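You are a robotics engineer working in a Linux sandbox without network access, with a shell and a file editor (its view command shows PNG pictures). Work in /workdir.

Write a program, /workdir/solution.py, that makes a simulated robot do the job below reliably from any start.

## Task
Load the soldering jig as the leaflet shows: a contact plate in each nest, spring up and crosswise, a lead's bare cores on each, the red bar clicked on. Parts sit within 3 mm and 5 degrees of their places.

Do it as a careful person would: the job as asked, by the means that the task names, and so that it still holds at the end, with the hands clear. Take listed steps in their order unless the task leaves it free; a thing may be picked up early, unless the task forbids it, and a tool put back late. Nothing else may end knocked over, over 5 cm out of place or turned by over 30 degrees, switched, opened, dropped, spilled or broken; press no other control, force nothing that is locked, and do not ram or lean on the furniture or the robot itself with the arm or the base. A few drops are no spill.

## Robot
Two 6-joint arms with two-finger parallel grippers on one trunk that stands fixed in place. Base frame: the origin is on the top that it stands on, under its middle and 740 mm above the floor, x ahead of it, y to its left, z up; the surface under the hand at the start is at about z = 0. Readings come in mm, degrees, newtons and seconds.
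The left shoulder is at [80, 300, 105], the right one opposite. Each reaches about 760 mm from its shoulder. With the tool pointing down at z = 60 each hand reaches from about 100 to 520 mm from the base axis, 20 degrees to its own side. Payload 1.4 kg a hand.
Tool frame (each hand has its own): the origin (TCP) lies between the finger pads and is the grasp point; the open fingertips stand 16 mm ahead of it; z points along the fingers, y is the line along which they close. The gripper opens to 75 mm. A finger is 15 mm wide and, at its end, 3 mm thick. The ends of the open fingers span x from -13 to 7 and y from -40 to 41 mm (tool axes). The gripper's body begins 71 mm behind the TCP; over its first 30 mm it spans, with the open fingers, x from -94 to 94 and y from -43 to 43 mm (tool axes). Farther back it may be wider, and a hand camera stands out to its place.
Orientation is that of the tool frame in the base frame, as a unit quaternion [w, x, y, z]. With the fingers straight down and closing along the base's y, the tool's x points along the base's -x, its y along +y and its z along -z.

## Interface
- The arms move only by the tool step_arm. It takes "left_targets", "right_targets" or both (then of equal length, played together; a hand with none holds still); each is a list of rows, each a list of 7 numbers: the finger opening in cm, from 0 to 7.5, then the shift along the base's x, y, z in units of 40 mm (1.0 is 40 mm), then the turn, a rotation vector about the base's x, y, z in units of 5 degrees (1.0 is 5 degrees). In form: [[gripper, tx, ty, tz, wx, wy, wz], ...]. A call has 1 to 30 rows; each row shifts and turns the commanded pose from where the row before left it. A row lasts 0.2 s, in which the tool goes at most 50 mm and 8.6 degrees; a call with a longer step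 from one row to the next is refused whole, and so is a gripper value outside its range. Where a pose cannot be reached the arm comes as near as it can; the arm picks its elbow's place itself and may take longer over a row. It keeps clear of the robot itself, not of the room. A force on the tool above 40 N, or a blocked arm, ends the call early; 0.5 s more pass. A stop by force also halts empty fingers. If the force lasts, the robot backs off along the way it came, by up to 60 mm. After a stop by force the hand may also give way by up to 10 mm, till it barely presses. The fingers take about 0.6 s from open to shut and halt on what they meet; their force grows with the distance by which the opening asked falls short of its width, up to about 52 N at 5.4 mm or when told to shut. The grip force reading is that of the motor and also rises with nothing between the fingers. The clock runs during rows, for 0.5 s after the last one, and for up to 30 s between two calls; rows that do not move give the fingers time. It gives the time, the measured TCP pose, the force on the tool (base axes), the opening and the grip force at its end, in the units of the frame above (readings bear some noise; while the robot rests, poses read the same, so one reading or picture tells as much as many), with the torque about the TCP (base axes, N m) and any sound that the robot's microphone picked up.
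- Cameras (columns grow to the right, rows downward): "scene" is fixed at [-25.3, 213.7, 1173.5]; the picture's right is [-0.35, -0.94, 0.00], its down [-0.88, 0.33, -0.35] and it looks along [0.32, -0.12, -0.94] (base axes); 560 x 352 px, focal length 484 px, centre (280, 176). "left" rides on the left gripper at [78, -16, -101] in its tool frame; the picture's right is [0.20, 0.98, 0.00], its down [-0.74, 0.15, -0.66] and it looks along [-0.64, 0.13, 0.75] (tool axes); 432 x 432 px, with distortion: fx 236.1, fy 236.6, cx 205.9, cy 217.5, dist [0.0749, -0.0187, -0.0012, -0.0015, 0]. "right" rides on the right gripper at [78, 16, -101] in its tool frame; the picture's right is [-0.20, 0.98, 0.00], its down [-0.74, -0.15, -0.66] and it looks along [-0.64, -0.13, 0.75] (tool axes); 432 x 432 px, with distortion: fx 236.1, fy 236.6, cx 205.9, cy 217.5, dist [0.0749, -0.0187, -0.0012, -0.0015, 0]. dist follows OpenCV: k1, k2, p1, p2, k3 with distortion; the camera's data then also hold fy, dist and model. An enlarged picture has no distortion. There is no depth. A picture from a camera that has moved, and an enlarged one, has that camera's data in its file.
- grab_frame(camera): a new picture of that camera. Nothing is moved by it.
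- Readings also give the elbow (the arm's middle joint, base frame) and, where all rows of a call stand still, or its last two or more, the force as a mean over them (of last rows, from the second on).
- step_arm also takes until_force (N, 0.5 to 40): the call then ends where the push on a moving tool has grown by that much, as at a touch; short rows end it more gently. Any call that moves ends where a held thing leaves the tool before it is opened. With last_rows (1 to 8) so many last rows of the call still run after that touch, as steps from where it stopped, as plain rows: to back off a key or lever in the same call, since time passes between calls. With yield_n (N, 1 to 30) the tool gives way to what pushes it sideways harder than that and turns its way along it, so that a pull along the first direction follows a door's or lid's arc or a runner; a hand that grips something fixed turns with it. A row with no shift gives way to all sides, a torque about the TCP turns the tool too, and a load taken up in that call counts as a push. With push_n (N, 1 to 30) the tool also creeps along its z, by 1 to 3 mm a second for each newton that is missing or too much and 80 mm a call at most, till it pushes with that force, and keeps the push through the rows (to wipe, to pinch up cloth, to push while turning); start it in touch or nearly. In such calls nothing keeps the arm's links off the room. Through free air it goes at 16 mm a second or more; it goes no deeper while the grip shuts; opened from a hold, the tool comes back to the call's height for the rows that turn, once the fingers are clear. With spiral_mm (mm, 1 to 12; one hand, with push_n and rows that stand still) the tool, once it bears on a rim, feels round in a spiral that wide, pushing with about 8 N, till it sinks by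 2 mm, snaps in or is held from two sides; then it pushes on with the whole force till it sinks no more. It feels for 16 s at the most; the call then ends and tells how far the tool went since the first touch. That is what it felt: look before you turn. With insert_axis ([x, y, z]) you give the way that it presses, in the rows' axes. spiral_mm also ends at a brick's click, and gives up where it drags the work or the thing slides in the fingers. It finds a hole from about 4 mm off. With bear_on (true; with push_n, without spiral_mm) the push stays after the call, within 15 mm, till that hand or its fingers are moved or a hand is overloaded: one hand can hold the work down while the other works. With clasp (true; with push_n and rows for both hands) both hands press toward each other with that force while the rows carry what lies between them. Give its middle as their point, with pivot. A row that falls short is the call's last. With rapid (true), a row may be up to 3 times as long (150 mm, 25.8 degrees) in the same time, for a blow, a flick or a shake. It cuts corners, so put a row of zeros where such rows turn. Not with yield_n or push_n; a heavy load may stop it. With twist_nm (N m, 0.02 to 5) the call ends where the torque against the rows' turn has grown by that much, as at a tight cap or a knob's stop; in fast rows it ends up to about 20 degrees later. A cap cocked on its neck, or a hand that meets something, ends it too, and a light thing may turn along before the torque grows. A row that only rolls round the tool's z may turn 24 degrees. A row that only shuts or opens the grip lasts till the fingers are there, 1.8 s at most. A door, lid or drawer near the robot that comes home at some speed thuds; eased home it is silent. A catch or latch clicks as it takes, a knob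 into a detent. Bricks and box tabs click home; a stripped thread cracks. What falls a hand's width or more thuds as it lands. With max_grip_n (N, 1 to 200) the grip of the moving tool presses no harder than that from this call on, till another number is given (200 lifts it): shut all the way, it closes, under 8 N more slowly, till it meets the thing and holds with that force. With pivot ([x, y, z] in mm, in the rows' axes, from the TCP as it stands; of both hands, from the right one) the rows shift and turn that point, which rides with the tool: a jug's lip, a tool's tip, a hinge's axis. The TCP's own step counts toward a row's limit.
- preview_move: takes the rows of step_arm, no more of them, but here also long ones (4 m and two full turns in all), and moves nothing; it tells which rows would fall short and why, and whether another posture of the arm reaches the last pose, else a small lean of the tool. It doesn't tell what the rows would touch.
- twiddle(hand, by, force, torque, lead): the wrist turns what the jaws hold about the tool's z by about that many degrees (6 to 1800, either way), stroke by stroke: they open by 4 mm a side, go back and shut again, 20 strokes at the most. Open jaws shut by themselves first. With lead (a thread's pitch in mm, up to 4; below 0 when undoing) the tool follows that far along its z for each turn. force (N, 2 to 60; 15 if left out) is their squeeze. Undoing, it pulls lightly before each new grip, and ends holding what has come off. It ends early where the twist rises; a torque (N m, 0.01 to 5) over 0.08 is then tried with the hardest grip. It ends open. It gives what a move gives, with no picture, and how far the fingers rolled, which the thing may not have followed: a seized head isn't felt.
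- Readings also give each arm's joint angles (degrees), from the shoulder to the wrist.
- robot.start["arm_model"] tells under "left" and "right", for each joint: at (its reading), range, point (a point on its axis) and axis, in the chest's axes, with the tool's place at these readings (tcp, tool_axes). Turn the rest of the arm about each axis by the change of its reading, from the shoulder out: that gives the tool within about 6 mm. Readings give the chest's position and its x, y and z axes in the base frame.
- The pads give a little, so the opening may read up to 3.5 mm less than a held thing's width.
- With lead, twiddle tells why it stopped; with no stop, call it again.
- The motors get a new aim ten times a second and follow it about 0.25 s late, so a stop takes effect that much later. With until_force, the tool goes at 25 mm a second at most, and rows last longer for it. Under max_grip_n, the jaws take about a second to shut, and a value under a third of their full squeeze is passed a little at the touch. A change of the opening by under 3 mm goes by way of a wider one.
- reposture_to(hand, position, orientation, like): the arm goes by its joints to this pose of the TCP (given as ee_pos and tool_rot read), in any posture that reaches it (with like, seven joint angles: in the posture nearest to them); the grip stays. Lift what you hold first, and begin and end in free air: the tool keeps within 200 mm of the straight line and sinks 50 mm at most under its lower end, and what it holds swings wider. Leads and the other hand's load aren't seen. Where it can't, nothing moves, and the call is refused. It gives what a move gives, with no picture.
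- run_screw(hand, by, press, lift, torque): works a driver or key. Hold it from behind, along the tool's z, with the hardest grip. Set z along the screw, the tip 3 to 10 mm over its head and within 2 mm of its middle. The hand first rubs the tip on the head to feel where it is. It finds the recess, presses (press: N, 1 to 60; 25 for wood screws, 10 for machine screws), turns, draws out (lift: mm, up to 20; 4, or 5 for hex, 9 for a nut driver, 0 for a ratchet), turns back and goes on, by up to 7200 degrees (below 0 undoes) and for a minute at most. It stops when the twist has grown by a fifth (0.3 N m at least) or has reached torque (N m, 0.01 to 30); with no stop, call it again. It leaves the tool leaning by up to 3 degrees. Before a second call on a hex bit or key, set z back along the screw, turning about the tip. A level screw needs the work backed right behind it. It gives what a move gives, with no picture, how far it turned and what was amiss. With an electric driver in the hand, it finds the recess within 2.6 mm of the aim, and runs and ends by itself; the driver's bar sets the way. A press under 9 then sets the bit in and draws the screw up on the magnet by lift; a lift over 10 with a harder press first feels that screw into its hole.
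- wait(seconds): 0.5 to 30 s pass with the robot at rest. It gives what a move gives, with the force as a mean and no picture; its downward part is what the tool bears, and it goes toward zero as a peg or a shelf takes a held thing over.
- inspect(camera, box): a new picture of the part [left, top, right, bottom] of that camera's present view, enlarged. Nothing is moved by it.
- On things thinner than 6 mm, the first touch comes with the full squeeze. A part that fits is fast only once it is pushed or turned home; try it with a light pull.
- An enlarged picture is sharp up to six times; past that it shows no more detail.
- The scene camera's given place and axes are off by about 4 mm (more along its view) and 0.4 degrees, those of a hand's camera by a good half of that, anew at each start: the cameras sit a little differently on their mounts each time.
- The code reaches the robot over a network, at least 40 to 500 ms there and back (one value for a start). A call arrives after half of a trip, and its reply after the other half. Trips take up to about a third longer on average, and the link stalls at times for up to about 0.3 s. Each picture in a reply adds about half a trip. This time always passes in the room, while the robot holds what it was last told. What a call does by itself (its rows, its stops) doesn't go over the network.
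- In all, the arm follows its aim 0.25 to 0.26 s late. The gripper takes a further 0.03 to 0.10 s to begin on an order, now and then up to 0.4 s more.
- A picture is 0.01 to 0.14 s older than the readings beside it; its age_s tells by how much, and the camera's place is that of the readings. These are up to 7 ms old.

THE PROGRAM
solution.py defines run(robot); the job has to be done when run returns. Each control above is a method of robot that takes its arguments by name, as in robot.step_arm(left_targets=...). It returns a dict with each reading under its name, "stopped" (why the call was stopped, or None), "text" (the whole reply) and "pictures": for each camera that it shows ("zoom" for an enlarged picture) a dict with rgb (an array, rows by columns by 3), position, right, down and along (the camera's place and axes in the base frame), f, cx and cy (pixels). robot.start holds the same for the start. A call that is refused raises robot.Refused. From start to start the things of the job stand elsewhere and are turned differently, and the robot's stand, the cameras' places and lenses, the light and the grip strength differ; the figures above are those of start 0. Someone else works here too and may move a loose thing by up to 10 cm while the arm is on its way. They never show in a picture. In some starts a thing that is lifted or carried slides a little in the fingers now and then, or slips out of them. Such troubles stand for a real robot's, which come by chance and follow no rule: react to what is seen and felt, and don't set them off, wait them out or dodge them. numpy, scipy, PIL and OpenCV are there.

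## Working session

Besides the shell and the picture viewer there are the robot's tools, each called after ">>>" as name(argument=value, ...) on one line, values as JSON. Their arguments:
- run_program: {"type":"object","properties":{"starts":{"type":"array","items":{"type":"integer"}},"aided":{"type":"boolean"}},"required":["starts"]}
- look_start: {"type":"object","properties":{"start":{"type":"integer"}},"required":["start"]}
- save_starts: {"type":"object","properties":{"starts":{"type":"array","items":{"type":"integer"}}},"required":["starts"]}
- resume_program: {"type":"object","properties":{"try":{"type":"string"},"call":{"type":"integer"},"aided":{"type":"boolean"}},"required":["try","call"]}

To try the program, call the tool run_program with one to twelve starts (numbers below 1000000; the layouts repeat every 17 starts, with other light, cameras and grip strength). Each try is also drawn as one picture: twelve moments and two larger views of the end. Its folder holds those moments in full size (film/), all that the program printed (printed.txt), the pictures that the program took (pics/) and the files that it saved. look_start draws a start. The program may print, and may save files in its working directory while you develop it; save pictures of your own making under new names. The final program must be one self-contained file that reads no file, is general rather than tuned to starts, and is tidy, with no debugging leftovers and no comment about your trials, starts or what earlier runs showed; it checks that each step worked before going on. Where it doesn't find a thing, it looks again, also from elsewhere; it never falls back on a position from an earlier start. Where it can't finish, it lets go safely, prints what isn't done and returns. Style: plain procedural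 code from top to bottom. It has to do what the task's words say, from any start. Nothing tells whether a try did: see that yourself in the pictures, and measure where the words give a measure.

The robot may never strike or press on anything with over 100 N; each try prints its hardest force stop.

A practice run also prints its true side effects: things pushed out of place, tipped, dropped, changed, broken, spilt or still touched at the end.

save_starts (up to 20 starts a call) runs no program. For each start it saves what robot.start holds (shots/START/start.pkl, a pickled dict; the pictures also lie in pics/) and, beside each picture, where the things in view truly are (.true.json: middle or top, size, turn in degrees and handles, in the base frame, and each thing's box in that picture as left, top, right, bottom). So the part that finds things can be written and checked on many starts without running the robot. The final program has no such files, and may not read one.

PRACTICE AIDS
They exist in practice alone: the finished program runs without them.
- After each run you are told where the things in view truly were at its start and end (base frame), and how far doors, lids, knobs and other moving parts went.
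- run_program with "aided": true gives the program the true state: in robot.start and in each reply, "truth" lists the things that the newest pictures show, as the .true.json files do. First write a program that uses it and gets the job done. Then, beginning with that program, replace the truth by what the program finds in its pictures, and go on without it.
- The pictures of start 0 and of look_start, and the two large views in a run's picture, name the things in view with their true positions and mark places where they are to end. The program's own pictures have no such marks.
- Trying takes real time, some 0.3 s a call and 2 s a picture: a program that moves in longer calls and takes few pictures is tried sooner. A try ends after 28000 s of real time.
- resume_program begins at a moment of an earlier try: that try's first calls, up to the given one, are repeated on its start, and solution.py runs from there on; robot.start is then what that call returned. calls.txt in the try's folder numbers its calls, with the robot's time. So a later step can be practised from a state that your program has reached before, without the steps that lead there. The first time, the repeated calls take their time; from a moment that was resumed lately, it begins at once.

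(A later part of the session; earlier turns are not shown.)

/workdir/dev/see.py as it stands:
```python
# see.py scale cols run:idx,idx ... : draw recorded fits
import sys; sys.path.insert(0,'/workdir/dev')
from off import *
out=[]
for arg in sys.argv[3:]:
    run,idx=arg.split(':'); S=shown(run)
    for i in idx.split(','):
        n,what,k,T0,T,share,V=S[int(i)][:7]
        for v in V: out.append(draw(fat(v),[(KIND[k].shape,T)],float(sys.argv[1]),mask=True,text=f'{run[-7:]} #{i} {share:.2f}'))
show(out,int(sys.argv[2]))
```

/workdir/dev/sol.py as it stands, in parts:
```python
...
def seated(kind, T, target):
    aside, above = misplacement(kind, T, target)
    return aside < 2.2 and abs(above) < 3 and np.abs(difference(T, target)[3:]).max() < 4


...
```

>>> run_program(starts=[34,37,38,40,41,44,47,49])

```text
start 34: the program ran to its end; ended at 1146 s after 740 calls; force stops 0; side effects: none; picture: runs/022_start34/film.png
truly, at the start (base frame, mm): stripped lead middle [287.0, 460.0, 5.0], turned -38.0 degrees; riveted contact plate middle [503.0, -192.0, 7.0], turned 92.0 degrees; stripped lead middle [411.0, 379.0, 21.0], turned -74.0 degrees; riveted contact plate middle [229.0, -300.0, 7.0], turned 1.0 degrees; stripped lead middle [256.0, 30.0, 17.0], turned 177.0 degrees; riveted contact plate middle [386.0, -70.0, 19.0], turned 169.0 degrees; stripped lead middle [443.0, 43.0, 17.0], turned 2.0 degrees; riveted contact plate middle [427.0, -247.0, 25.0], turned 104.0 degrees; stripped lead middle [371.0, 254.0, 20.0], turned -84.0 degrees; clamp bar middle [438.0, -452.0, 14.0], turned -36.0 degrees; lead rack middle [423.0, 334.0, 11.0], turned -74.0 degrees; plate board middle [433.0, -242.0, 9.0], turned -90.0 degrees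; plate board middle [320.0, -265.0, 9.0], turned -90.0 degrees; half-used wire spool middle [660.0, -400.0, 14.0], turned 110.0 degrees; taped grommet carton middle [650.0, 500.0, 43.0], turned -94.0 degrees; shut rosin tin middle [630.0, -510.0, 11.0], turned -65.0 degrees
truly, at the end (base frame, mm): riveted contact plate middle [496.0, 49.0, 29.0], turned -179.0 degrees; stripped lead middle [366.0, 50.0, 27.0], turned -90.0 degrees; riveted contact plate middle [496.0, -50.0, 29.0], turned 180.0 degrees; stripped lead middle [365.0, 0.0, 27.0], turned -90.0 degrees; riveted contact plate middle [495.0, -100.0, 29.0], turned 179.0 degrees; stripped lead middle [366.0, 100.0, 27.0], turned -90.0 degrees; riveted contact plate middle [495.0, 100.0, 29.0], turned 180.0 degrees; stripped lead middle [443.0, 43.0, 17.0], turned 2.0 degrees; riveted contact plate middle [496.0, -1.0, 29.0], turned -180.0 degrees; stripped lead middle [366.0, -50.0, 27.0], turned -90.0 degrees; clamp bar middle [438.0, -452.0, 14.0], turned -36.0 degrees; lead rack middle [423.0, 334.0, 11.0], turned -74.0 degrees; plate board middle [320.0, -265.0, 9.0], turned -90.0 degrees; plate board middle [434.0, -242.0, 9.0], turned -90.0 degrees; shut rosin tin middle [630.0, -510.0, 11.0], turned -65.0 degrees; taped grommet carton middle [650.0, 500.0, 43.0], turned -94.0 degrees
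FAILED lead ['', '']

start 37: the program ran to its end; ended at 694 s after 465 calls; force stops 0; side effects: none; picture: runs/022_start37/film.png
truly, at the start (base frame, mm): riveted contact plate middle [487.0, 53.0, 7.0], turned -161.0 degrees; stripped lead middle [341.0, 627.0, 21.0], turned -90.0 degrees; riveted contact plate middle [424.0, -40.0, 7.0], turned -34.0 degrees; stripped lead middle [341.0, 701.0, 5.0], turned 92.0 degrees; riveted contact plate middle [280.0, -87.0, 7.0], turned 145.0 degrees; stripped lead middle [341.0, 533.0, 21.0], turned -90.0 degrees; riveted contact plate middle [393.0, 200.0, 19.0], turned -17.0 degrees; stripped lead middle [341.0, 486.0, 21.0], turned -90.0 degrees; riveted contact plate middle [355.0, 270.0, 19.0], turned -139.0 degrees; stripped lead middle [340.0, 439.0, 21.0], turned -90.0 degrees; clamp bar middle [278.0, -197.0, 14.0], turned 21.0 degrees; lead rack middle [340.0, 533.0, 11.0], turned -90.0 degrees; shut rosin tin middle [630.0, -260.0, 11.0], turned -65.0 degrees; plate board middle [388.0, -27.0, 9.0], turned -93.0 degrees; plate board middle [320.0, -15.0, 9.0], turned -90.0 degrees; half-used wire spool middle [660.0, -150.0, 14.0], turned 110.0 degrees
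truly, at the end (base frame, mm): riveted contact plate middle [496.0, 150.0, 29.0], turned 180.0 degrees; stripped lead middle [366.0, 200.0, 27.0], turned -90.0 degrees; riveted contact plate middle [495.0, 350.0, 29.0], turned -180.0 degrees; stripped lead middle [366.0, 300.0, 27.0], turned -90.0 degrees; riveted contact plate middle [495.0, 251.0, 29.0], turned -180.0 degrees; stripped lead middle [366.0, 150.0, 27.0], turned -90.0 degrees; riveted contact plate middle [496.0, 200.0, 29.0], turned 180.0 degrees; stripped lead middle [366.0, 350.0, 27.0], turned -90.0 degrees; riveted contact plate middle [496.0, 300.0, 29.0], turned 180.0 degrees; stripped lead middle [366.0, 250.0, 27.0], turned -90.0 degrees; clamp bar middle [399.0, 250.0, 45.0], turned -90.0 degrees; lead rack middle [340.0, 533.0, 11.0], turned -90.0 degrees
ok bar ['snap', '']

start 38: the program ran to its end; ended at 910 s after 650 calls; force stops 0; side effects: none; picture: runs/022_start38/film.png
truly, at the start (base frame, mm): riveted contact plate middle [380.0, 151.0, 19.0], turned 115.0 degrees; stripped lead middle [310.0, 660.0, 21.0], turned -88.0 degrees; riveted contact plate middle [408.0, -105.0, 14.0], turned -2.0 degrees; stripped lead middle [311.0, 613.0, 21.0], turned -88.0 degrees; stripped lead middle [260.0, 725.0, 5.0], turned 83.0 degrees; riveted contact plate middle [349.0, 269.0, 19.0], turned -71.0 degrees; stripped lead middle [314.0, 519.0, 21.0], turned -88.0 degrees; stripped lead middle [316.0, 472.0, 21.0], turned -88.0 degrees; clamp bar middle [373.0, -221.0, 14.0], turned -32.0 degrees; leaflet middle [638.0, 260.0, 133.0], turned -92.0 degrees; shut rosin tin middle [630.0, -260.0, 11.0], turned -65.0 degrees; lead rack middle [312.0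, 566.0, 11.0], turned -88.0 degrees; plate board middle [423.0, -9.0, 9.0], turned -92.0 degrees; plate board middle [320.0, -15.0, 9.0], turned -90.0 degrees; half-used wire spool middle [660.0, -150.0, 14.0], turned 110.0 degrees
truly, at the end (base frame, mm): riveted contact plate middle [496.0, 199.0, 29.0], turned 180.0 degrees; stripped lead middle [364.0, 250.0, 29.0], turned -90.0 degrees; stripped lead middle [366.0, 350.0, 27.0], turned -90.0 degrees; riveted contact plate middle [496.0, 250.0, 29.0], turned -180.0 degrees; stripped lead middle [366.0, 300.0, 27.0], turned -90.0 degrees; riveted contact plate middle [495.0, 301.0, 29.0], turned -180.0 degrees; stripped lead middle [365.0, 200.0, 27.0], turned -90.0 degrees; riveted contact plate middle [496.0, 350.0, 29.0], turned 180.0 degrees; stripped lead middle [366.0, 150.0, 27.0], turned -90.0 degrees; clamp bar middle [399.0, 250.0, 45.0], turned -90.0 degrees; lead rack middle [312.0, 566.0, 11.0], turned -88.0 degrees
FAILED bar ['snappop', '']

start 40: the program ran to its end; ended at 948 s after 663 calls; force stops 0; side effects: none; picture: runs/022_start40/film.png
truly, at the start (base frame, mm): riveted contact plate middle [402.0, -273.0, 7.0], turned -79.0 degrees; stripped lead middle [230.0, 394.0, 5.0], turned -57.0 degrees; riveted contact plate middle [328.0, -313.0, 5.0], turned 12.0 degrees; stripped lead middle [222.0, 73.0, 5.0], turned 91.0 degrees; riveted contact plate middle [191.0, -444.0, 12.0], turned 113.0 degrees; stripped lead middle [239.0, 212.0, 21.0], turned -94.0 degrees; riveted contact plate middle [288.0, -457.0, 7.0], turned -26.0 degrees; stripped lead middle [236.0, 166.0, 21.0], turned -94.0 degrees; riveted contact plate middle [292.0, -121.0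, 19.0], turned 104.0 degrees; stripped lead middle [395.0, -63.0, 17.0], turned -3.0 degrees; clamp bar middle [321.0, -545.0, 14.0], turned 5.0 degrees; plate board middle [194.0, -384.0, 9.0], turned -92.0 degrees; lead rack middle [238.0, 212.0, 11.0], turned -94.0 degrees; taped grommet carton middle [600.0, 400.0, 43.0], turned -94.0 degrees; plate board middle [380.0, -375.0, 9.0], turned -86.0 degrees; shut rosin tin middle [580.0, -610.0, 11.0], turned -65.0 degrees
truly, at the end (base frame, mm): riveted contact plate middle [446.0, -100.0, 29.0], turned 180.0 degrees; stripped lead middle [230.0, 394.0, 5.0], turned -57.0 degrees; riveted contact plate middle [445.0, -51.0, 29.0], turned 180.0 degrees; stripped lead middle [222.0, 73.0, 5.0], turned 91.0 degrees; riveted contact plate middle [445.0, -150.0, 29.0], turned -180.0 degrees; stripped lead middle [239.0, 212.0, 21.0], turned -94.0 degrees; riveted contact plate middle [446.0, -200.0, 29.0], turned 180.0 degrees; stripped lead middle [236.0, 166.0, 21.0], turned -94.0 degrees; riveted contact plate middle [445.0, -1.0, 29.0], turned -180.0 degrees; stripped lead middle [395.0, -63.0, 17.0], turned -3.0 degrees; clamp bar middle [321.0, -545.0, 14.0], turned 5.0 degrees; plate board middle [194.0, -384.0, 9.0], turned -92.0 degrees; plate board middle [380.0, -375.0, 9.0], turned -86.0 degrees; lead rack middle [238.0, 212.0, 11.0], turned -94.0 degrees; taped grommet carton middle [600.0, 400.0, 43.0], turned -94.0 degrees; shut rosin tin middle [580.0, -610.0, 11.0], turned -65.0 degrees
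FAILED lead ['', '']

start 41: the program ran to its end; ended at 746 s after 475 calls; force stops 0; side effects: none; picture: runs/022_start41/film.png
truly, at the start (base frame, mm): riveted contact plate middle [370.0, -17.0, 7.0], turned -71.0 degrees; stripped lead middle [291.0, 641.0, 5.0], turned -87.0 degrees; riveted contact plate middle [199.0, -157.0, 7.0], turned 19.0 degrees; stripped lead middle [292.0, 533.0, 21.0], turned -89.0 degrees; riveted contact plate middle [159.0, -86.0, 23.0], turned -165.0 degrees; stripped lead middle [293.0, 486.0, 21.0], turned -89.0 degrees; stripped lead middle [294.0, 439.0, 21.0], turned -89.0 degrees; riveted contact plate middle [288.0, 21.0, 7.0], turned -1.0 degrees; stripped lead middle [295.0, 392.0, 21.0], turned -89.0 degrees; clamp bar middle [326.0, -228.0, 14.0], turned 11.0 degrees; leaflet middle [593.0, 200.0, 133.0], turned -91.0 degrees; shut rosin tin middle [580.0, -310.0, 11.0], turned -65.0 degrees; plate board middle [404.0, -98.0, 9.0], turned -86.0 degrees; lead rack middle [292.0, 486.0, 11.0], turned -89.0 degrees; half-used wire spool middle [610.0, -200.0, 14.0], turned 110.0 degrees; plate board middle [153.0, -50.0, 9.0], turned -92.0 degrees
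truly, at the end (base frame, mm): riveted contact plate middle [445.0, 200.0, 29.0], turned -180.0 degrees; stripped lead middle [316.0, 300.0, 27.0], turned -90.0 degrees; riveted contact plate middle [445.0, 300.0, 29.0], turned -175.0 degrees; stripped lead middle [316.0, 200.0, 27.0], turned -90.0 degrees; riveted contact plate middle [445.0, 100.0, 29.0], turned -180.0 degrees; stripped lead middle [316.0, 250.0, 27.0], turned -90.0 degrees; riveted contact plate middle [446.0, 149.0, 29.0], turned -180.0 degrees; stripped lead middle [316.0, 150.0, 27.0], turned -90.0 degrees; riveted contact plate middle [445.0, 250.0, 29.0], turned 180.0 degrees; stripped lead middle [316.0, 100.0, 27.0], turned -90.0 degrees; clamp bar middle [349.0, 200.0, 45.0], turned 90.0 degrees; lead rack middle [292.0, 486.0, 11.0], turned -89.0 degrees; shut rosin tin middle [580.0, -310.0, 11.0], turned -65.0 degrees; taped grommet carton middle [600.0, 700.0, 43.0], turned -94.0 degrees
ok bar ['', 'snap']

start 44: the program ran to its end; ended at 1127 s after 768 calls; force stops 0; side effects: none; picture: runs/022_start44/film.png
truly, at the start (base frame, mm): riveted contact plate middle [466.0, -168.0, 13.0], turned -178.0 degrees; riveted contact plate middle [328.0, -295.0, 23.0], turned 41.0 degrees; stripped lead middle [256.0, 385.0, 21.0], turned -75.0 degrees; riveted contact plate middle [446.0, -275.0, 21.0], turned 140.0 degrees; stripped lead middle [268.0, 339.0, 21.0], turned -75.0 degrees; riveted contact plate middle [282.0, -340.0, 7.0], turned -102.0 degrees; stripped lead middle [280.0, 294.0, 21.0], turned -75.0 degrees; stripped lead middle [208.0, 25.0, 17.0], turned -177.0 degrees; clamp bar middle [299.0, -411.0, 14.0], turned -178.0 degrees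; plate board middle [428.0, -267.0, 9.0], turned -68.0 degrees; plate board middle [320.0, -306.0, 9.0], turned -92.0 degrees; lead rack middle [268.0, 339.0, 11.0], turned -75.0 degrees; half-used wire spool middle [610.0, -400.0, 14.0], turned 110.0 degrees; taped grommet carton middle [600.0, 500.0, 43.0], turned -94.0 degrees; shut rosin tin middle [580.0, -510.0, 11.0], turned -65.0 degrees; leaflet middle [589.0, 0.0, 133.0], turned -90.0 degrees
truly, at the end (base frame, mm): riveted contact plate middle [446.0, 101.0, 29.0], turned -180.0 degrees; stripped lead middle [316.0, -100.0, 27.0], turned -90.0 degrees; riveted contact plate middle [446.0, -50.0, 29.0], turned 180.0 degrees; stripped lead middle [316.0, 0.0, 27.0], turned -90.0 degrees; riveted contact plate middle [446.0, 0.0, 29.0], turned 179.0 degrees; stripped lead middle [316.0, -50.0, 27.0], turned -90.0 degrees; riveted contact plate middle [446.0, -99.0, 29.0], turned 180.0 degrees; stripped lead middle [316.0, 50.0, 27.0], turned -90.0 degrees; riveted contact plate middle [445.0, 49.0, 29.0], turned 180.0 degrees; stripped lead middle [316.0, 100.0, 27.0], turned -90.0 degrees; clamp bar middle [349.0, 0.0, 45.0], turned -90.0 degrees; lead rack middle [268.0, 338.0, 11.0], turned -75.0 degrees; plate board middle [320.0, -306.0, 9.0], turned -92.0 degrees; plate board middle [428.0, -267.0, 9.0], turned -68.0 degrees; shut rosin tin middle [580.0, -510.0, 11.0], turned -65.0 degrees; taped grommet carton middle [600.0, 500.0, 43.0], turned -94.0 degrees
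ok bar ['', 'snap']

start 47: the program ran to its end; ended at 1388 s after 764 calls; force stops 0; side effects: none; picture: runs/022_start47/film.png
truly, at the start (base frame, mm): riveted contact plate middle [459.0, -125.0, 12.0], turned -146.0 degrees; stripped lead middle [214.0, 652.0, 5.0], turned 55.0 degrees; stripped lead middle [320.0, 502.0, 21.0], turned -99.0 degrees; stripped lead middle [313.0, 456.0, 21.0], turned -99.0 degrees; riveted contact plate middle [223.0, -56.0, 7.0], turned 118.0 degrees; stripped lead middle [306.0, 409.0, 21.0], turned -99.0 degrees; riveted contact plate middle [511.0, -19.0, 12.0], turned -58.0 degrees; stripped lead middle [299.0, 363.0, 21.0], turned -99.0 degrees; clamp bar middle [400.0, -279.0, 14.0], turned -23.0 degrees; lead rack middle [312.0, 456.0, 11.0], turned -99.0 degrees; plate board middle [426.0, -113.0, 9.0], turned -87.0 degrees; plate board middle [320.0, -115.0, 9.0], turned -90.0 degrees; shut rosin tin middle [630.0, -360.0, 11.0], turned -65.0 degrees; half-used wire spool middle [660.0, -250.0, 14.0], turned 110.0 degrees; taped grommet carton middle [650.0, 650.0, 43.0], turned -94.0 degrees
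truly, at the end (base frame, mm): riveted contact plate middle [496.0, 251.0, 29.0], turned -180.0 degrees; stripped lead middle [366.0, 200.0, 27.0], turned -90.0 degrees; riveted contact plate middle [495.0, 49.0, 29.0], turned -179.0 degrees; stripped lead middle [366.0, 100.0, 27.0], turned -90.0 degrees; riveted contact plate middle [496.0, 101.0, 29.0], turned 180.0 degrees; stripped lead middle [364.0, 50.0, 29.0], turned -90.0 degrees; riveted contact plate middle [496.0, 149.0, 29.0], turned -180.0 degrees; stripped lead middle [366.0, 150.0, 27.0], turned -90.0 degrees; riveted contact plate middle [496.0, 200.0, 29.0], turned 180.0 degrees; stripped lead middle [366.0, 250.0, 27.0], turned -90.0 degrees; clamp bar middle [399.0, 150.0, 45.0], turned 90.0 degrees; lead rack middle [312.0, 454.0, 11.0], turned -99.0 degrees; plate board middle [320.0, -115.0, 9.0], turned -90.0 degrees; plate board middle [426.0, -114.0, 9.0], turned -87.0 degrees; shut rosin tin middle [630.0, -360.0, 11.0], turned -65.0 degrees
FAILED bar ['snappopsnappopsnappop', 'snappop']

start 49: the program ran to its end; ended at 1389 s after 725 calls; force stops 0; side effects: none; picture: runs/022_start49/film.png
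truly, at the start (base frame, mm): riveted contact plate middle [209.0, 15.0, 7.0], turned 121.0 degrees; stripped lead middle [319.0, 682.0, 5.0], turned -96.0 degrees; riveted contact plate middle [347.0, 155.0, 19.0], turned -155.0 degrees; stripped lead middle [342.0, 565.0, 21.0], turned -97.0 degrees; stripped lead middle [336.0, 518.0, 21.0], turned -97.0 degrees; riveted contact plate middle [362.0, -179.0, 7.0], turned -54.0 degrees; stripped lead middle [330.0, 472.0, 21.0], turned -97.0 degrees; riveted contact plate middle [318.0, 243.0, 19.0], turned -101.0 degrees; stripped lead middle [245.0, 365.0, 5.0], turned -90.0 degrees; clamp bar middle [279.0, -222.0, 14.0], turned 177.0 degrees; lead rack middle [336.0, 518.0, 11.0], turned -97.0 degrees; shut rosin tin middle [580.0, -310.0, 11.0], turned -65.0 degrees; plate board middle [360.0, -91.0, 9.0], turned -90.0 degrees; half-used wire spool middle [610.0, -200.0, 14.0], turned 110.0 degrees; plate board middle [270.0, -65.0, 9.0], turned -90.0 degrees; taped grommet carton middle [600.0, 700.0, 43.0], turned -94.0 degrees
truly, at the end (base frame, mm): riveted contact plate middle [446.0, 199.0, 29.0], turned -180.0 degrees; stripped lead middle [316.0, 300.0, 27.0], turned -90.0 degrees; riveted contact plate middle [446.0, 100.0, 29.0], turned -179.0 degrees; stripped lead middle [316.0, 150.0, 27.0], turned -90.0 degrees; riveted contact plate middle [446.0, 299.0, 29.0], turned 180.0 degrees; stripped lead middle [316.0, 200.0, 27.0], turned -90.0 degrees; riveted contact plate middle [446.0, 249.0, 29.0], turned 180.0 degrees; stripped lead middle [316.0, 250.0, 27.0], turned -90.0 degrees; riveted contact plate middle [445.0, 151.0, 29.0], turned -180.0 degrees; stripped lead middle [315.0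, 100.0, 27.0], turned -90.0 degrees; clamp bar middle [349.0, 200.0, 45.0], turned 90.0 degrees; lead rack middle [336.0, 518.0, 11.0], turned -97.0 degrees; shut rosin tin middle [580.0, -310.0, 11.0], turned -65.0 degrees; plate board middle [360.0, -91.0, 9.0], turned -90.0 degrees; plate board middle [270.0, -65.0, 9.0], turned -90.0 degrees; taped grommet carton middle [600.0, 700.0, 43.0], turned -94.0 degrees
ok bar ['snap', '']
```

```bash
cd /workdir
for s in 34 40; do echo == $s; grep -v "align\|checkpoint\|settled\|hover\|at grasp\|shut\|lifted" runs/022_start$s/log.txt | awk '/LOADED plate/{f=1} f' | cut -c1-220 | head -22; done; grep -h "set up\|spotted" runs/022_*/log.txt | cut -c1-330
```

```text
== 34
250 419 LOADED plate True
254 426 examine lead #46 at [-116.8  112.2   21.8] yaw -93 tilt 2 moved [  9.5 162.1   1.8  -0.8  -3.5 179.6] share 0.43/308
258 433 examine lead #47 at [ 69.6 -37.8  18.3] yaw 93 tilt 1 moved [ 1.3  4.1 -1.7 -0.4  0.5 -0.5] share 0.27/308
262 438 examine lead #48 at [ 67.9 -39.5  20. ] yaw 92 tilt 1 moved [-0.4  2.4 -0.  -0.2 -0.5 -0.6] share 0.26/308
266 443 examine lead #49 at [-96.9 -87.5  26.8] yaw 90 tilt 1 moved [-2.9 12.5 -1.2  0.   0.5 -0.1] share 0.27/308
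270 447 examine lead #50 at [-94.7 -87.   23.3] yaw 90 tilt 1 moved [-0.7 13.  -4.7  0.3  0.5  0.2] share 0.27/308
329 521 spotted b[  58 -452   12]0.82 l[-90 462   4]0.97 l[ 36 382  20]0.89 l[-122   34   20]0.75 l[-18 254  20]0.69 l[-94  -8  28]0.58 l[64 40 20]0.53
334 539 examine lead #51 at [-116.2  113.3   18.6] yaw -94 tilt 1 moved [ 10.1 161.2  -1.4  -0.4  -1.1 179.2] share 0.41/308
338 544 examine lead #52 at [-95.8 -88.6  24.8] yaw 90 tilt 0 moved [-1.8  1.4 -3.2  0.1  0.1  0.1] share 0.28/308
342 548 examine lead #53 at [-97. -89.  29.] yaw 90 tilt 0 moved [-3.   1.   1.  -0.2  0.2 -0.1] share 0.26/308
346 554 examine lead #54 at [ 67.7 -39.6  19.5] yaw 93 tilt 0 moved [-0.5  2.3 -0.5  0.   0.5 -0.3] share 0.27/308
350 558 examine lead #55 at [ 69.8 -40.3  17.7] yaw 92 tilt 1 moved [ 1.6  1.6 -2.3 -0.6 -0.2 -0.9] share 0.27/308
403 626 spotted b[  56 -450   12]0.83 l[-88 464   4]0.98 l[ 30 380  28]0.80 l[-122   34   20]0.71 l[-18 254  20]0.66 l[66 28 20]0.65 l[-94  -8  28]0.56
408 642 examine lead #56 at [-115.5  113.8   17.2] yaw -94 tilt 1 moved [ 10.8 161.7  -2.8  -0.5  -1.3 179.3] share 0.43/308
412 648 examine lead #57 at [ 69.3 -40.   18. ] yaw 92 tilt 1 moved [-1.  13.9 -2.  -0.8 -0.1 -1.1] share 0.29/308
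416 652 examine lead #58 at [ 70.3 -40.3  17.4] yaw 92 tilt 1 moved [-0.  13.6 -2.6 -0.5 -0.  -0.8] share 0.26/308
420 658 examine lead #59 at [-96.3 100.7  25.9] yaw -90 tilt 1 moved [  -2.3  190.7   -2.1   -0.5    0.7 -179.7] share 0.27/308
424 662 examine lead #60 at [-94.7  80.2  23.3] yaw -90 tilt 0 moved [  -0.7  170.2   -4.7    0.     0.1 -179.8] share 0.27/308
475 730 spotted b[  58 -452   12]0.80 l[-88 464   4]0.97 l[ 40 382  20]0.80 l[-122   36   20]0.74 l[ -6 256  20]0.67 l[64 40 20]0.59 l[-94   6  28]0.56 l[ 72 156   4]0.50
480 747 examine lead #61 at [-116.5  110.6   20. ] yaw -93 tilt 1 moved [  9.8 156.5   0.    0.6  -2.2 179.5] share 0.43/308
484 753 examine lead #62 at [ 70.5 -40.8  17.2] yaw 92 tilt 0 moved [ 2.2  1.1 -2.8 -0.4 -0.2 -0.6] share 0.29/308
488 758 examine lead #63 at [ 65.9 -38.4  21.7] yaw 92 tilt 1 moved [-2.4  3.5  1.7 -1.  -1.  -1.4] share 0.26/308
== 40
286 468 LOADED plate True
290 474 examine lead #57 at [ 64.8 -42.5  20.2] yaw 86 tilt 4 moved [ 3.1  3.3  0.2 -2.9 -2.  -0.6] share 0.37/308
294 480 examine lead #58 at [ 65.9 -50.9  19. ] yaw 89 tilt 1 moved [ 4.2 -5.  -1.   0.9  0.7  2.4] share 0.27/308
298 485 examine lead #59 at [-97.4  95.7  31.8] yaw -90 tilt 0 moved [  -3.4  173.7    3.8   -0.3    0.4 -179.9] share 0.24/308
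302 489 examine lead #60 at [-97.   97.3  33.2] yaw -90 tilt 0 moved [  -3.   175.3    5.2   -0.2    0.6 -179.9] share 0.26/308
358 555 spotted b[  -6 -446   12]0.55 l[-102  174    4]0.90 l[-64 516  12]0.85 l[-94 266  20]0.69 l[66 36 20]0.67 l[-92 314  20]0.63 l[-94   4  28]0.55 p[-160  338   12]0.47
362 564 examine lead #61 at [ 65.1 -41.5  19.9] yaw 87 tilt 1 moved [ 3.4  4.4 -0.1 -1.4 -0.4  0.4] share 0.37/308
366 568 examine lead #62 at [ 63.3 -41.3  22.2] yaw 87 tilt 3 moved [ 1.6  4.6  2.2 -2.4 -1.8 -0.2] share 0.33/308
370 573 examine lead #63 at [-95.1 103.3  27.8] yaw -90 tilt 0 moved [ -1.1 181.3  -0.2  -0.5  -0.1 179.9] share 0.25/308
374 577 examine lead #64 at [-96.7  84.1  30.7] yaw -90 tilt 0 moved [ -2.7 162.1   2.7  -0.2   0.7 179.8] share 0.25/308
430 640 spotted b[  -8 -446   12]0.62 l[-72 512   4]0.90 l[-102  174    4]0.87 l[-92 266  20]0.69 l[-92 314  20]0.68 l[66 36 20]0.64 l[-92   4  28]0.55 p[-164  418   28]0.69 p[-164  344    4]0.64 p[ -82 -674   28]0.54
434 649 examine lead #65 at [ 64.4 -41.5  21.6] yaw 87 tilt 3 moved [ 2.7  4.4  1.6 -2.2 -1.6 -0.3] share 0.37/308
438 655 examine lead #66 at [ 65.  -52.   19.8] yaw 89 tilt 1 moved [ 3.3 -6.2 -0.2  0.6  0.3  1.9] share 0.28/308
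442 659 examine lead #67 at [-96.2  87.5  29.6] yaw -90 tilt 1 moved [  -4.2  165.5    1.6    0.8    0.6 -180. ] share 0.25/308
446 664 examine lead #68 at [-96.4  97.9  30.1] yaw -90 tilt 0 moved [ -4.4 175.9   2.1   0.1   0.4 179.8] share 0.24/308
502 729 spotted b[  -8 -446   12]0.57 l[-102  174    4]0.89 l[-68 514   4]0.88 l[-92 266  20]0.72 l[66 36 20]0.67 l[-90 314  20]0.65 l[-92  -4  28]0.54 p[ -80 -668   28]0.54
506 741 examine lead #69 at [ 64.  -41.3  21.6] yaw 87 tilt 3 moved [ 2.3  4.6  1.6 -2.2 -1.8 -0.2] share 0.37/308
510 746 examine lead #70 at [ 63.4 -41.4  22.3] yaw 87 tilt 3 moved [ 1.7  4.5  2.3 -2.4 -1.7 -0.3] share 0.34/308
514 752 examine lead #71 at [-95.2  87.5  27.4] yaw -90 tilt 1 moved [ -3.2 173.5  -0.6  -0.9   0.3 179.8] share 0.25/308
518 757 examine lead #72 at [-96.4  96.4  29.9] yaw -90 tilt 0 moved [ -4.4 182.4   1.9   0.2  -0.3 180. ] share 0.25/308
574 824 spotted b[  -8 -446   12]0.56 l[-102  174    4]0.92 l[-64 516  12]0.84 l[-92 266  20]0.73 l[66 36 20]0.67 l[-90 314  20]0.64 l[-94   0  28]0.57 p[-162  338   12]0.50
578 836 examine lead #73 at [ 62.8 -48.5  24.8] yaw 87 tilt 2 moved [ 1.  -2.6  4.8 -1.6 -0.3  0.4] share 0.32/308
54 100 set up True [7, 7]
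114 179 spotted b[  58 -450   12]0.80 l[-88 464   4]0.96 l[ 38 382  20]0.81 l[-12 254  20]0.71 l[-122   32   20]0.70 l[64 40 20]0.63 l[-94 -18  28]0.51 p[-148 -300    4]0.82 p[ 124 -192    4]0.81 p[  48 -246   20]0.69 p[ 10 -70  12]0.58 p[-8 90 12]0.55
329 521 spotted b[  58 -452   12]0.82 l[-90 462   4]0.97 l[ 36 382  20]0.89 l[-122   34   20]0.75 l[-18 254  20]0.69 l[-94  -8  28]0.58 l[64 40 20]0.53
403 626 spotted b[  56 -450   12]0.83 l[-88 464   4]0.98 l[ 30 380  28]0.80 l[-122   34   20]0.71 l[-18 254  20]0.66 l[66 28 20]0.65 l[-94  -8  28]0.56
475 730 spotted b[  58 -452   12]0.80 l[-88 464   4]0.97 l[ 40 382  20]0.80 l[-122   36   20]0.74 l[ -6 256  20]0.67 l[64 40 20]0.59 l[-94   6  28]0.56 l[ 72 156   4]0.50
669 1035 spotted b[  60 -452   12]0.81 l[-94   4  28]0.44
731 1122 spotted b[  58 -452   12]0.79 l[64 42 20]0.45 p[-100   74   28]0.46
50 86 set up True [7, 7]
108 156 spotted b[ -94 -446   12]0.65 l[-34 458   4]0.90 l[-38 192  20]0.83 l[-38 240  20]0.79 l[-34 384  20]0.79 l[-40 286  20]0.75 l[-36 444  20]0.60 p[ -96 -338    4]0.74 p[ 110 -198    4]0.73 p[  48 -290    4]0.72 p[-22  20  12]0.60 p[ 18 -50  12]0.48
54 94 set up True [7, 7]
118 172 spotted b[  -6 -474   12]0.72 l[-114  480    4]0.94 l[-66 416  20]0.86 l[-68 368  20]0.84 l[-66 272  20]0.79 l[-62 226  20]0.78 l[-118  464   20]0.64 l[-92  18  28]0.55 p[-116 -342    4]0.81 p[ 100 -304    4]0.78 p[-28  20  12]0.62 p[   4 -100   12]0.60 p[  28 -350   12]0.51
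588 809 spotted b[ -74 -460   12]0.73 p[-96 -24  28]0.47 p[-96  74  28]0.45
52 93 set up True [7, 7]
108 163 spotted b[  -8 -446   12]0.64 l[-78 508   4]0.91 l[-102  174    4]0.90 l[-92 314  28]0.74 l[-92 266  20]0.70 l[66 36 20]0.69 l[-94   4  28]0.47 p[ -38 -358    4]0.80 p[-136 -342   12]0.76 p[  74 -174    4]0.74 p[   4 -212    4]0.68 p[-162  414   28]0.63 p[-166  344    4]0.62 p[-36 -22  12]0.52
358 555 spotted b[  -6 -446   12]0.55 l[-102  174    4]0.90 l[-64 516  12]0.85 l[-94 266  20]0.69 l[66 36 20]0.67 l[-92 314  20]0.63 l[-94   4  28]0.55 p[-160  338   12]0.47
430 640 spotted b[  -8 -446   12]0.62 l[-72 512   4]0.90 l[-102  174    4]0.87 l[-92 266  20]0.69 l[-92 314  20]0.68 l[66 36 20]0.64 l[-92   4  28]0.55 p[-164  418   28]0.69 p[-164  344    4]0.64 p[ -82 -674   28]0.54
502 729 spotted b[  -8 -446   12]0.57 l[-102  174    4]0.89 l[-68 514   4]0.88 l[-92 266  20]0.72 l[66 36 20]0.67 l[-90 314  20]0.65 l[-92  -4  28]0.54 p[ -80 -668   28]0.54
574 824 spotted b[  -8 -446   12]0.56 l[-102  174    4]0.92 l[-64 516  12]0.84 l[-92 266  20]0.73 l[66 36 20]0.67 l[-90 314  20]0.64 l[-94   0  28]0.57 p[-162  338   12]0.50
646 916 spotted b[ -10 -446   12]0.65 l[-78 508   4]0.92 l[-102  174    4]0.90 l[-88 314  20]0.75 l[-92 266  20]0.71 l[66 36 20]0.65 l[-92  -8  28]0.49 p[-166  334   12]0.62 p[-164  414   28]0.51
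50 97 set up True [7, 7]
114 182 spotted b[  -4 -430   12]0.70 l[-36 446   4]0.96 l[-36 288  20]0.81 l[-38 336  20]0.81 l[-36 240  20]0.80 l[-34 194  20]0.79 l[-94   8  28]0.55 p[-128 -358    4]0.79 p[  42 -218    4]0.78 p[ -40 -180    4]0.77 p[-170 -282   20]0.64 p[-40 -64  12]0.59
50 92 set up True [7, 7]
104 158 spotted b[ -28 -412   12]0.72 l[-48 294  20]0.88 l[-52 342  20]0.88 l[-70 386  20]0.85 l[-184  502    4]0.81 l[-120   32   20]0.75 p[ -44 -340    4]0.71 p[   4 -292   12]0.59 p[ 114 -276   20]0.57 p[ 140 -168    4]0.57 p[14 22 12]0.52
204 305 spotted b[ -28 -412   12]0.75 l[-50 294  20]0.90 l[-64 388  20]0.88 l[-54 342  20]0.87 l[-184  504   12]0.82 l[-120   26   20]0.82 l[-90   0  20]0.49 p[ 140 -166    4]0.64 p[14 22 12]0.57 p[ 122 -276   12]0.50
54 110 set up True [7, 7]
118 204 spotted b[  20 -434   12]0.77 l[-160  506    4]0.88 l[-70 262  20]0.87 l[-82 216  20]0.86 l[-60 352  28]0.85 l[-66 306  28]0.85 l[-156  486   28]0.58 l[-94 -18  28]0.46 p[-156 -208    4]0.78 p[ 134 -168    4]0.66 p[  82 -276    4]0.62 p[-56  36  12]0.48 p[-134  332    4]0.37
319 615 spotted b[  20 -434   12]0.73 l[-78 216  20]0.93 l[-74 264  20]0.91 l[-156  498   12]0.87 l[-60 310  20]0.87 l[-62 354  28]0.85 l[-92  32  28]0.45 p[-64 -80   4]0.52
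427 834 spotted b[  18 -432   12]0.77 l[-80 216  20]0.92 l[-164  502   12]0.89 l[-72 262  20]0.86 l[-58 356  20]0.85 l[-62 308  20]0.82 p[-198  -70    4]0.82
50 115 set up True [7, 5]
100 210 spotted b[ -48 -424   12]0.65 l[  0 484   4]0.94 l[  8 272  20]0.85 l[  8 320  20]0.81 l[ 36 364  20]0.79 l[-58 166   4]0.79 l[-18 472  20]0.64 l[-92  26  28]0.51 p[ -74 -348    4]0.82 p[  32 -382    4]0.68 p[-118 -186    4]0.68 p[-8 42 12]0.58 p[ 22 -44  12]0.46
```

```bash
cd /workdir; for s in 38 47; do echo == $s; grep -v "align\|checkpoint\|settled\|hover\|at grasp\|shut\|lifted\|sight" runs/022_start$s/log.txt | awk '/LOADED plate/{f=1} f' | cut -c1-170 | head -62; done
```

```text
== 38
280 442 LOADED plate True
284 446 examine lead #51 at [-95.6 101.4  28.1] yaw -90 tilt 1 moved [  -3.6  165.4    0.1    0.2    1.2 -179.9] share 0.25/308
288 450 examine lead #52 at [-96.  100.7  28.6] yaw -90 tilt 0 moved [ -4.  164.7   0.6  -0.4   0.4 179.9] share 0.25/308
292 457 examine lead #53 at [-34.2 471.9   4.5] yaw 174 tilt 1 moved [-1.7  0.4  0.5 -1.4  0.2  0.3] share 0.55/308
292 457 plan lead left 3 14.43 [-92.8  50.   27.5] tilt 0 [ 70.4   0.   10.3   0.  -10.    0. ] 10
311 505 down [-1.5 -1.  -0.1] [ 1.1  0.2  0.6 -0.  -0.1 -0. ]
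315 507 left [-0.3  0.   0.3  0.   0.3  0. ]
319 513 examine lead #59 at [-150.6  410.7   23.9] yaw 2 tilt 2 moved [-2.7 -1.   3.9  2.3  0.9 -0.6] share 0.53/308
319 513 plan lead left 2 2.03 [-92.8   0.   27.5] tilt 0 [ 56.4   0.   10.3   0.  -10.    0. ] 16
338 544 down [1.2 0.3 2.8] [-1.2 -0.2  1.8  0.1  0.5  0.2]
342 546 left [-1.4 -0.2  1.5 -0.1  1.2  0. ]
346 551 examine lead #66 at [-148.5  364.4   22.6] yaw 2 tilt 2 moved [ 1.4  0.7  2.6  2.   0.5 -0.9] share 0.53/308
346 551 plan lead left 2 2.54 [-92.8 100.   27.5] tilt 0 [ 56.4   0.   10.3   0.  -10.    0. ] 16
364 580 down [-0.2  0.9  0.1] [ 1.5  0.5  0.6  0.2 -0.3 -0. ]
368 583 left [ 0.6  0.2  0.   0.1 -0.1 -0.3]
372 588 examine lead #72 at [-144.3  269.4   25. ] yaw 2 tilt 4 moved [ 3.6  1.7  5.   3.8  0.1 -1.3] share 0.49/308
372 588 plan lead left 1 0.95 [-92.8 -50.   27.5] tilt 0 [58.5  0.   9.5  0.   0.   0. ] 16
389 614 down [ 0.2 -0.7  2. ] [-1.3  0.   2.5  0.2 -0.1  0.1]
393 617 left [-1.2 -0.   2.   0.2  0.  -0.2]
397 622 examine lead #80 at [-143.4  222.3   21.9] yaw 2 tilt 1 moved [ 0.5  0.6  1.9  0.9  0.5 -1. ] share 0.54/308
397 622 plan lead left 0 2.84 [ -92.8 -100.    27.5] tilt 0 [58.5  0.   9.5  0.   0.   0. ] 16
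413 647 down [ 0.4 -0.3  0.8] [ 0.7 -0.1  0.5  0.3  0.2  0.1]
417 650 left [ 0.2 -0.4  0.1  0.3  0.4  0.2]
423 655 examine lead #87 at [-92.7  49.7  29.9] yaw 0 tilt 1 moved [ 0.1 -0.3  2.4  0.1  1.3  0.1] share 0.42/308
429 659 examine lead #88 at [-94.6  -0.6  30.8] yaw -0 tilt 1 moved [-1.8 -0.6  3.3  0.2  1.1 -0.1] share 0.36/308
435 663 examine lead #89 at [-94.   -0.6  31.2] yaw 0 tilt 0 moved [-1.2 -0.6  3.7  0.   0.2  0.3] share 0.37/308
441 666 examine lead #90 at [-93.5  99.5  28.3] yaw 0 tilt 1 moved [-0.7 -0.5  0.8  0.2  0.5  0.1] share 0.44/308
447 671 examine lead #91 at [-94.2 -50.   29.8] yaw -0 tilt 1 moved [-1.4 -0.   2.3  0.1  0.9 -0.2] share 0.41/308
453 674 examine lead #92 at [ -92.6 -100.5   29.7] yaw -0 tilt 1 moved [ 0.2 -0.5  2.2  0.1  1.3 -0.2] share 0.40/308
457 678 examine lead #93 at [-94.2  -0.   33.7] yaw -0 tilt 2 moved [ 0.   0.2  4.7 -0.4  1.2 -0.2] share 0.40/308
457 678 plan lead left 0 1.53 [-92.8   0.   27.5] tilt 0 [ 56.4   0.   10.3   0.  -10.    0. ] 16
475 703 down [-0.1  0.3  2.9] [-1.1  0.1  2.4  0.1  0.5 -0.1]
479 706 left [-1.3  0.2  2.   0.1  1.  -0.1]
485 711 examine lead #102 at [-91.9  50.   28.4] yaw 0 tilt 1 moved [ 0.9  0.   0.9  0.2 -0.5  0. ] share 0.38/308
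491 715 examine lead #103 at [-93.6   0.3  30.8] yaw -0 tilt 0 moved [-0.8  0.3  3.3 -0.1 -0.1 -0.4] share 0.40/308
497 719 examine lead #104 at [-93.7   0.6  30.4] yaw 0 tilt 1 moved [-0.9  0.6  2.9  0.4  1.3  0.2] share 0.38/308
503 722 examine lead #105 at [-91.8 100.1  29.1] yaw 0 tilt 1 moved [1.  0.1 1.6 0.1 1.5 0.2] share 0.37/308
509 727 examine lead #106 at [-92.5 -49.9  28.8] yaw -0 tilt 1 moved [ 0.3  0.1  1.3  0.2 -0.5 -0.2] share 0.40/308
515 731 examine lead #107 at [-92.3 -99.9  27.2] yaw 0 tilt 1 moved [ 0.5  0.1 -0.3  0.1  0.7  0.1] share 0.42/308
515 731 LOADED lead True
520 738 examine bar #108 at [  -6.3 -478.7  -11.4] yaw 149 tilt 2 moved [ -0.3  -4.7 -11.4  -1.    1.9   2.2] share 0.13/420
524 742 examine bar #109 at [ -15.  -485.8    7.4] yaw 145 tilt 1 moved [ -9.  -11.8   7.4  -0.7   0.1  -1.7] share 0.09/397
588 809 spotted b[ -74 -460   12]0.73 p[-96 -24  28]0.47 p[-96  74  28]0.45
592 821 examine bar #110 at [ -71.8 -462.     1.6] yaw 149 tilt 0 moved [ 2.2 -2.   1.6  0.   0.2 -0.7] share 0.56/409
592 821 plan bar left 1 5.64 [21.8  0.  31.7] tilt 0 [  6.5  -0.   29.   54.1  -0.  171.7] 28
597 834 examine bar #111 at [ -72.  -464.4   -0.7] yaw 149 tilt 1 moved [-0.3 -2.3 -2.2 -0.6 -0.2  0.1] share 0.50/318
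616 863 down [0.  0.7 7.6] [-1.2 -0.4 15.6 -0.  -0.7 -0.5]
623 873 down [-2.8  0.7  8.3] [ 0.4 -0.2 16.3 -0.7 -1.5 -0.4]
635 889 down [ 0.2 -0.6 -0.3] [-0.5 -2.1  0.4 -1.   0.3 -0.2]
639 892 down [-1.8 -0.1 -0.7] [-0.4 -2.1  0.4 -0.8 -0.2 -0.1]
643 895 left [ 0.1 -1.2  0.2 -0.4  0.5  0.2]
643 895 LOADED bar True
647 906 press 0 [21.9  0.7 75.9] [ 1.5 -0.3  0.1]
648 907    ! None ['heard: snap'] snap
648 907 press 3 [21.8 -0.7 75.6] [0.9 0.5 4.3]
649 908    ! None ['heard: pop'] pop
649 908 CLICKED False snappop
== 47
468 912 LOADED plate True
472 918 examine lead #84 at [-160.4  227.    21.6] yaw -9 tilt 1 moved [-161.4   23.9    1.6    0.3    1.9 -179.9] share 0.56/308
472 918 plan lead left 4 2.81 [-92.8 100.   27.5] tilt 0 [58.5  0.   9.5  0.   0.   0. ] 16
488 948 down [-0.6  0.9 -0.3] [ 0.9  0.3  0.2  0.1  0.1 -0.1]
492 953 left [ 0.3  0.  -0.1  0.1  0.4 -0.1]
496 961 examine lead #91 at [-95.5 458.   10. ] yaw 145 tilt 1 moved [ 2.1  4.2 -2.  -0.6 -1.1  0.9] share 0.56/308
496 961 plan lead left 3 1.12 [-92.8  50.   27.5] tilt 0 [58.5  0.   9.5  0.   0.   0. ] 16
515 1004 down [ 0.9 -0.2  3.9] [-2.9  0.1  2.3  0.1  0.7  0. ]
519 1011 down [-1.5  0.6  1.3] [ 0.6 -0.   0.2  0.2  0.3  0.1]
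523 1014 left [ 0.3 -0.1 -0.   0.2  0.8  0.1]
527 1021 examine lead #98 at [-153.3  272.9   22.2] yaw -9 tilt 1 moved [-162.3   23.7    2.2    0.4    2.  -180. ] share 0.55/308
527 1021 plan lead left 2 2.43 [-92.8   0.   27.5] tilt 0 [58.5  0.   9.5  0.   0.   0. ] 16
544 1055 down [-1.1 -0.5  0.7] [ 0.8  0.1  0.9 -0.1  0.1 -0. ]
548 1059 left [ 0.1 -0.   0.5 -0.1  0.4 -0. ]
552 1066 examine lead #104 at [-138.4  366.3   23.8] yaw -9 tilt 1 moved [-161.4   23.1    3.8   -1.5    0.8 -179.6] share 0.55/308
552 1066 plan lead left 1 2.02 [-92.8 -50.   27.5] tilt 0 [ 56.4   0.   10.3   0.  -10.    0. ] 16
572 1107 down [0.6 0.  3.3] [-1.8  0.3  1.5  0.1  1.  -0.1]
576 1110 left [-2.1  0.4  1.3 -0.2  1.7 -0.1]
580 1117 examine lead #110 at [-146.   319.2   23.7] yaw -9 tilt 2 moved [-165.    24.     3.7   -0.6    3.8 -179.5] share 0.58/308
580 1117 plan lead left 0 2.10 [ -92.8 -100.    27.5] tilt 0 [ 56.4   0.   10.3   0.  -10.    0. ] 16
597 1151 down [-1.2  0.8  0.8] [-1.   0.2  1.7 -0.1  0.8  0. ]
601 1155 left [-1.2  0.1  1.3 -0.1  1.2  0.1]
607 1162 examine lead #116 at [-94.4 100.   28.7] yaw -0 tilt 0 moved [-1.6 -0.   1.2  0.   0.2 -0.1] share 0.37/308
613 1168 examine lead #117 at [-92.   49.7  28.9] yaw 0 tilt 1 moved [ 0.8 -0.3  1.4  0.2  1.   0.2] share 0.34/308
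619 1173 examine lead #118 at [-91.8  -0.2  29.1] yaw 0 tilt 1 moved [ 1.  -0.2  1.6  0.2  1.1  0.2] share 0.35/308
625 1179 examine lead #119 at [-93.9 -49.9  30.3] yaw -0 tilt 0 moved [-1.1  0.1  2.8  0.  -0.2 -0.2] share 0.40/308
631 1185 examine lead #120 at [-93.9 -49.8  30.5] yaw -0 tilt 0 moved [-1.1  0.2  3.   0.  -0.1 -0.2] share 0.41/308
637 1190 examine lead #121 at [ -93.5 -100.1   30.3] yaw -0 tilt 0 moved [-0.7 -0.1  2.8  0.   0.1 -0.1] share 0.41/308
641 1195 examine lead #122 at [-95.1 -51.5  33.9] yaw -0 tilt 2 moved [-0.3 -1.9  5.1  0.3  0.4  0. ] share 0.38/308
645 1201 examine lead #123 at [-95.9 -50.4  32.4] yaw -0 tilt 2 moved [-1.  -0.8  3.6  0.   0.1 -0.1] share 0.40/308
645 1201 plan lead left 0 2.36 [-92.8 -50.   27.5] tilt 0 [ 54.4   0.   10.6   0.  -20.    0. ] 16
664 1235 down [-1.1  0.8  1.1] [ 0.6  0.3  0.7  0.2  0.6 -0. ]
668 1239 left [ 0.8  0.4  0.4 -0.   1.4 -0.2]
674 1247 examine lead #131 at [-92.9  99.5  29. ] yaw 0 tilt 1 moved [-0.1 -0.5  1.5  0.4  0.8  0. ] share 0.44/308
680 1252 examine lead #132 at [-92.   50.1  29.6] yaw -0 tilt 1 moved [ 0.8  0.1  2.1  0.3  1.3 -0.5] share 0.36/308
686 1258 examine lead #133 at [-94.   -0.7  29.1] yaw 0 tilt 1 moved [-1.2 -0.7  1.6 -0.3  0.5  0. ] share 0.39/308
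692 1268 examine lead #134 at [-92.5 -49.8  27.9] yaw -0 tilt 0 moved [ 0.3  0.2  0.4  0.1 -0.2 -0.1] share 0.44/308
698 1274 examine lead #135 at [ -93.4 -100.1   30.4] yaw -0 tilt 0 moved [-0.6 -0.1  2.9  0.1  0.1 -0.1] share 0.42/308
698 1274 LOADED lead True
703 1283 examine bar #136 at [  19.3 -434.2   -5. ] yaw 157 tilt 2 moved [ 1.3 -2.2 -5.   1.   1.2  0.6] share 0.47/409
703 1283 plan bar right 0 6.62 [21.8  0.  31.7] tilt 0 [  6.5  -0.   29.   54.1  -0.  171.7] 28
724 1327    ! None ['heard: snap'] snap
726 1327 down [0.  0.6 0.5] [ 1.1 -2.3  1.6 -0.1 -1.2 -0.2]
727 1329    ! None ['heard: pop'] pop
730 1331 left [ 0.1 -3.   1.2  0.3 -1.1  0.1]
730 1331 plan bar left 0 2.01 [21.8  0.  31.7] tilt 0 [ -2.6   0.   29.1 -15.7   0.  179.3] 28
735 1345 examine bar #143 at [22.9  0.4 32. ] yaw -90 tilt 1 moved [ 1.1  3.4 -0.9 -0.6  1.7 -0.2] share 0.38/398
739 1350 examine bar #144 at [23.2  0.1 31.8] yaw -90 tilt 0 moved [ 1.3  3.2 -1.2 -0.3  1.6 -0.1] share 0.40/397
743 1360    ! None ['heard: snap'] snap
744 1361    ! None ['heard: pop'] pop
751 1372    ! None ['heard: snap'] snap
753 1372 down [-2.9  0.8 -1.4] [-0.3  0.4  0.2  0.4 -0.6 -0. ]
754 1374    ! None ['heard: pop'] pop
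757 1375 left [-0.4  0.3 -0.9 -0.2 -1.2  0.2]
757 1375 LOADED bar True
761 1383 press 0 [22.4 -0.2 76.2] [ 2.1 -1.1  0.8]
762 1384    ! None ['heard: snap'] snap
762 1384 press 3 [22.2 -0.5 75.6] [1.5 0.1 4.9]
763 1385    ! None ['heard: pop'] pop
763 1385 CLICKED False snappopsnappopsnappop
```

```bash
cd /workdir; python3 dev/see.py 1.1 4 022_start34:47,46 022_start40:57,58 022_start38:112,113,116,118
```

```text
(no output)
```

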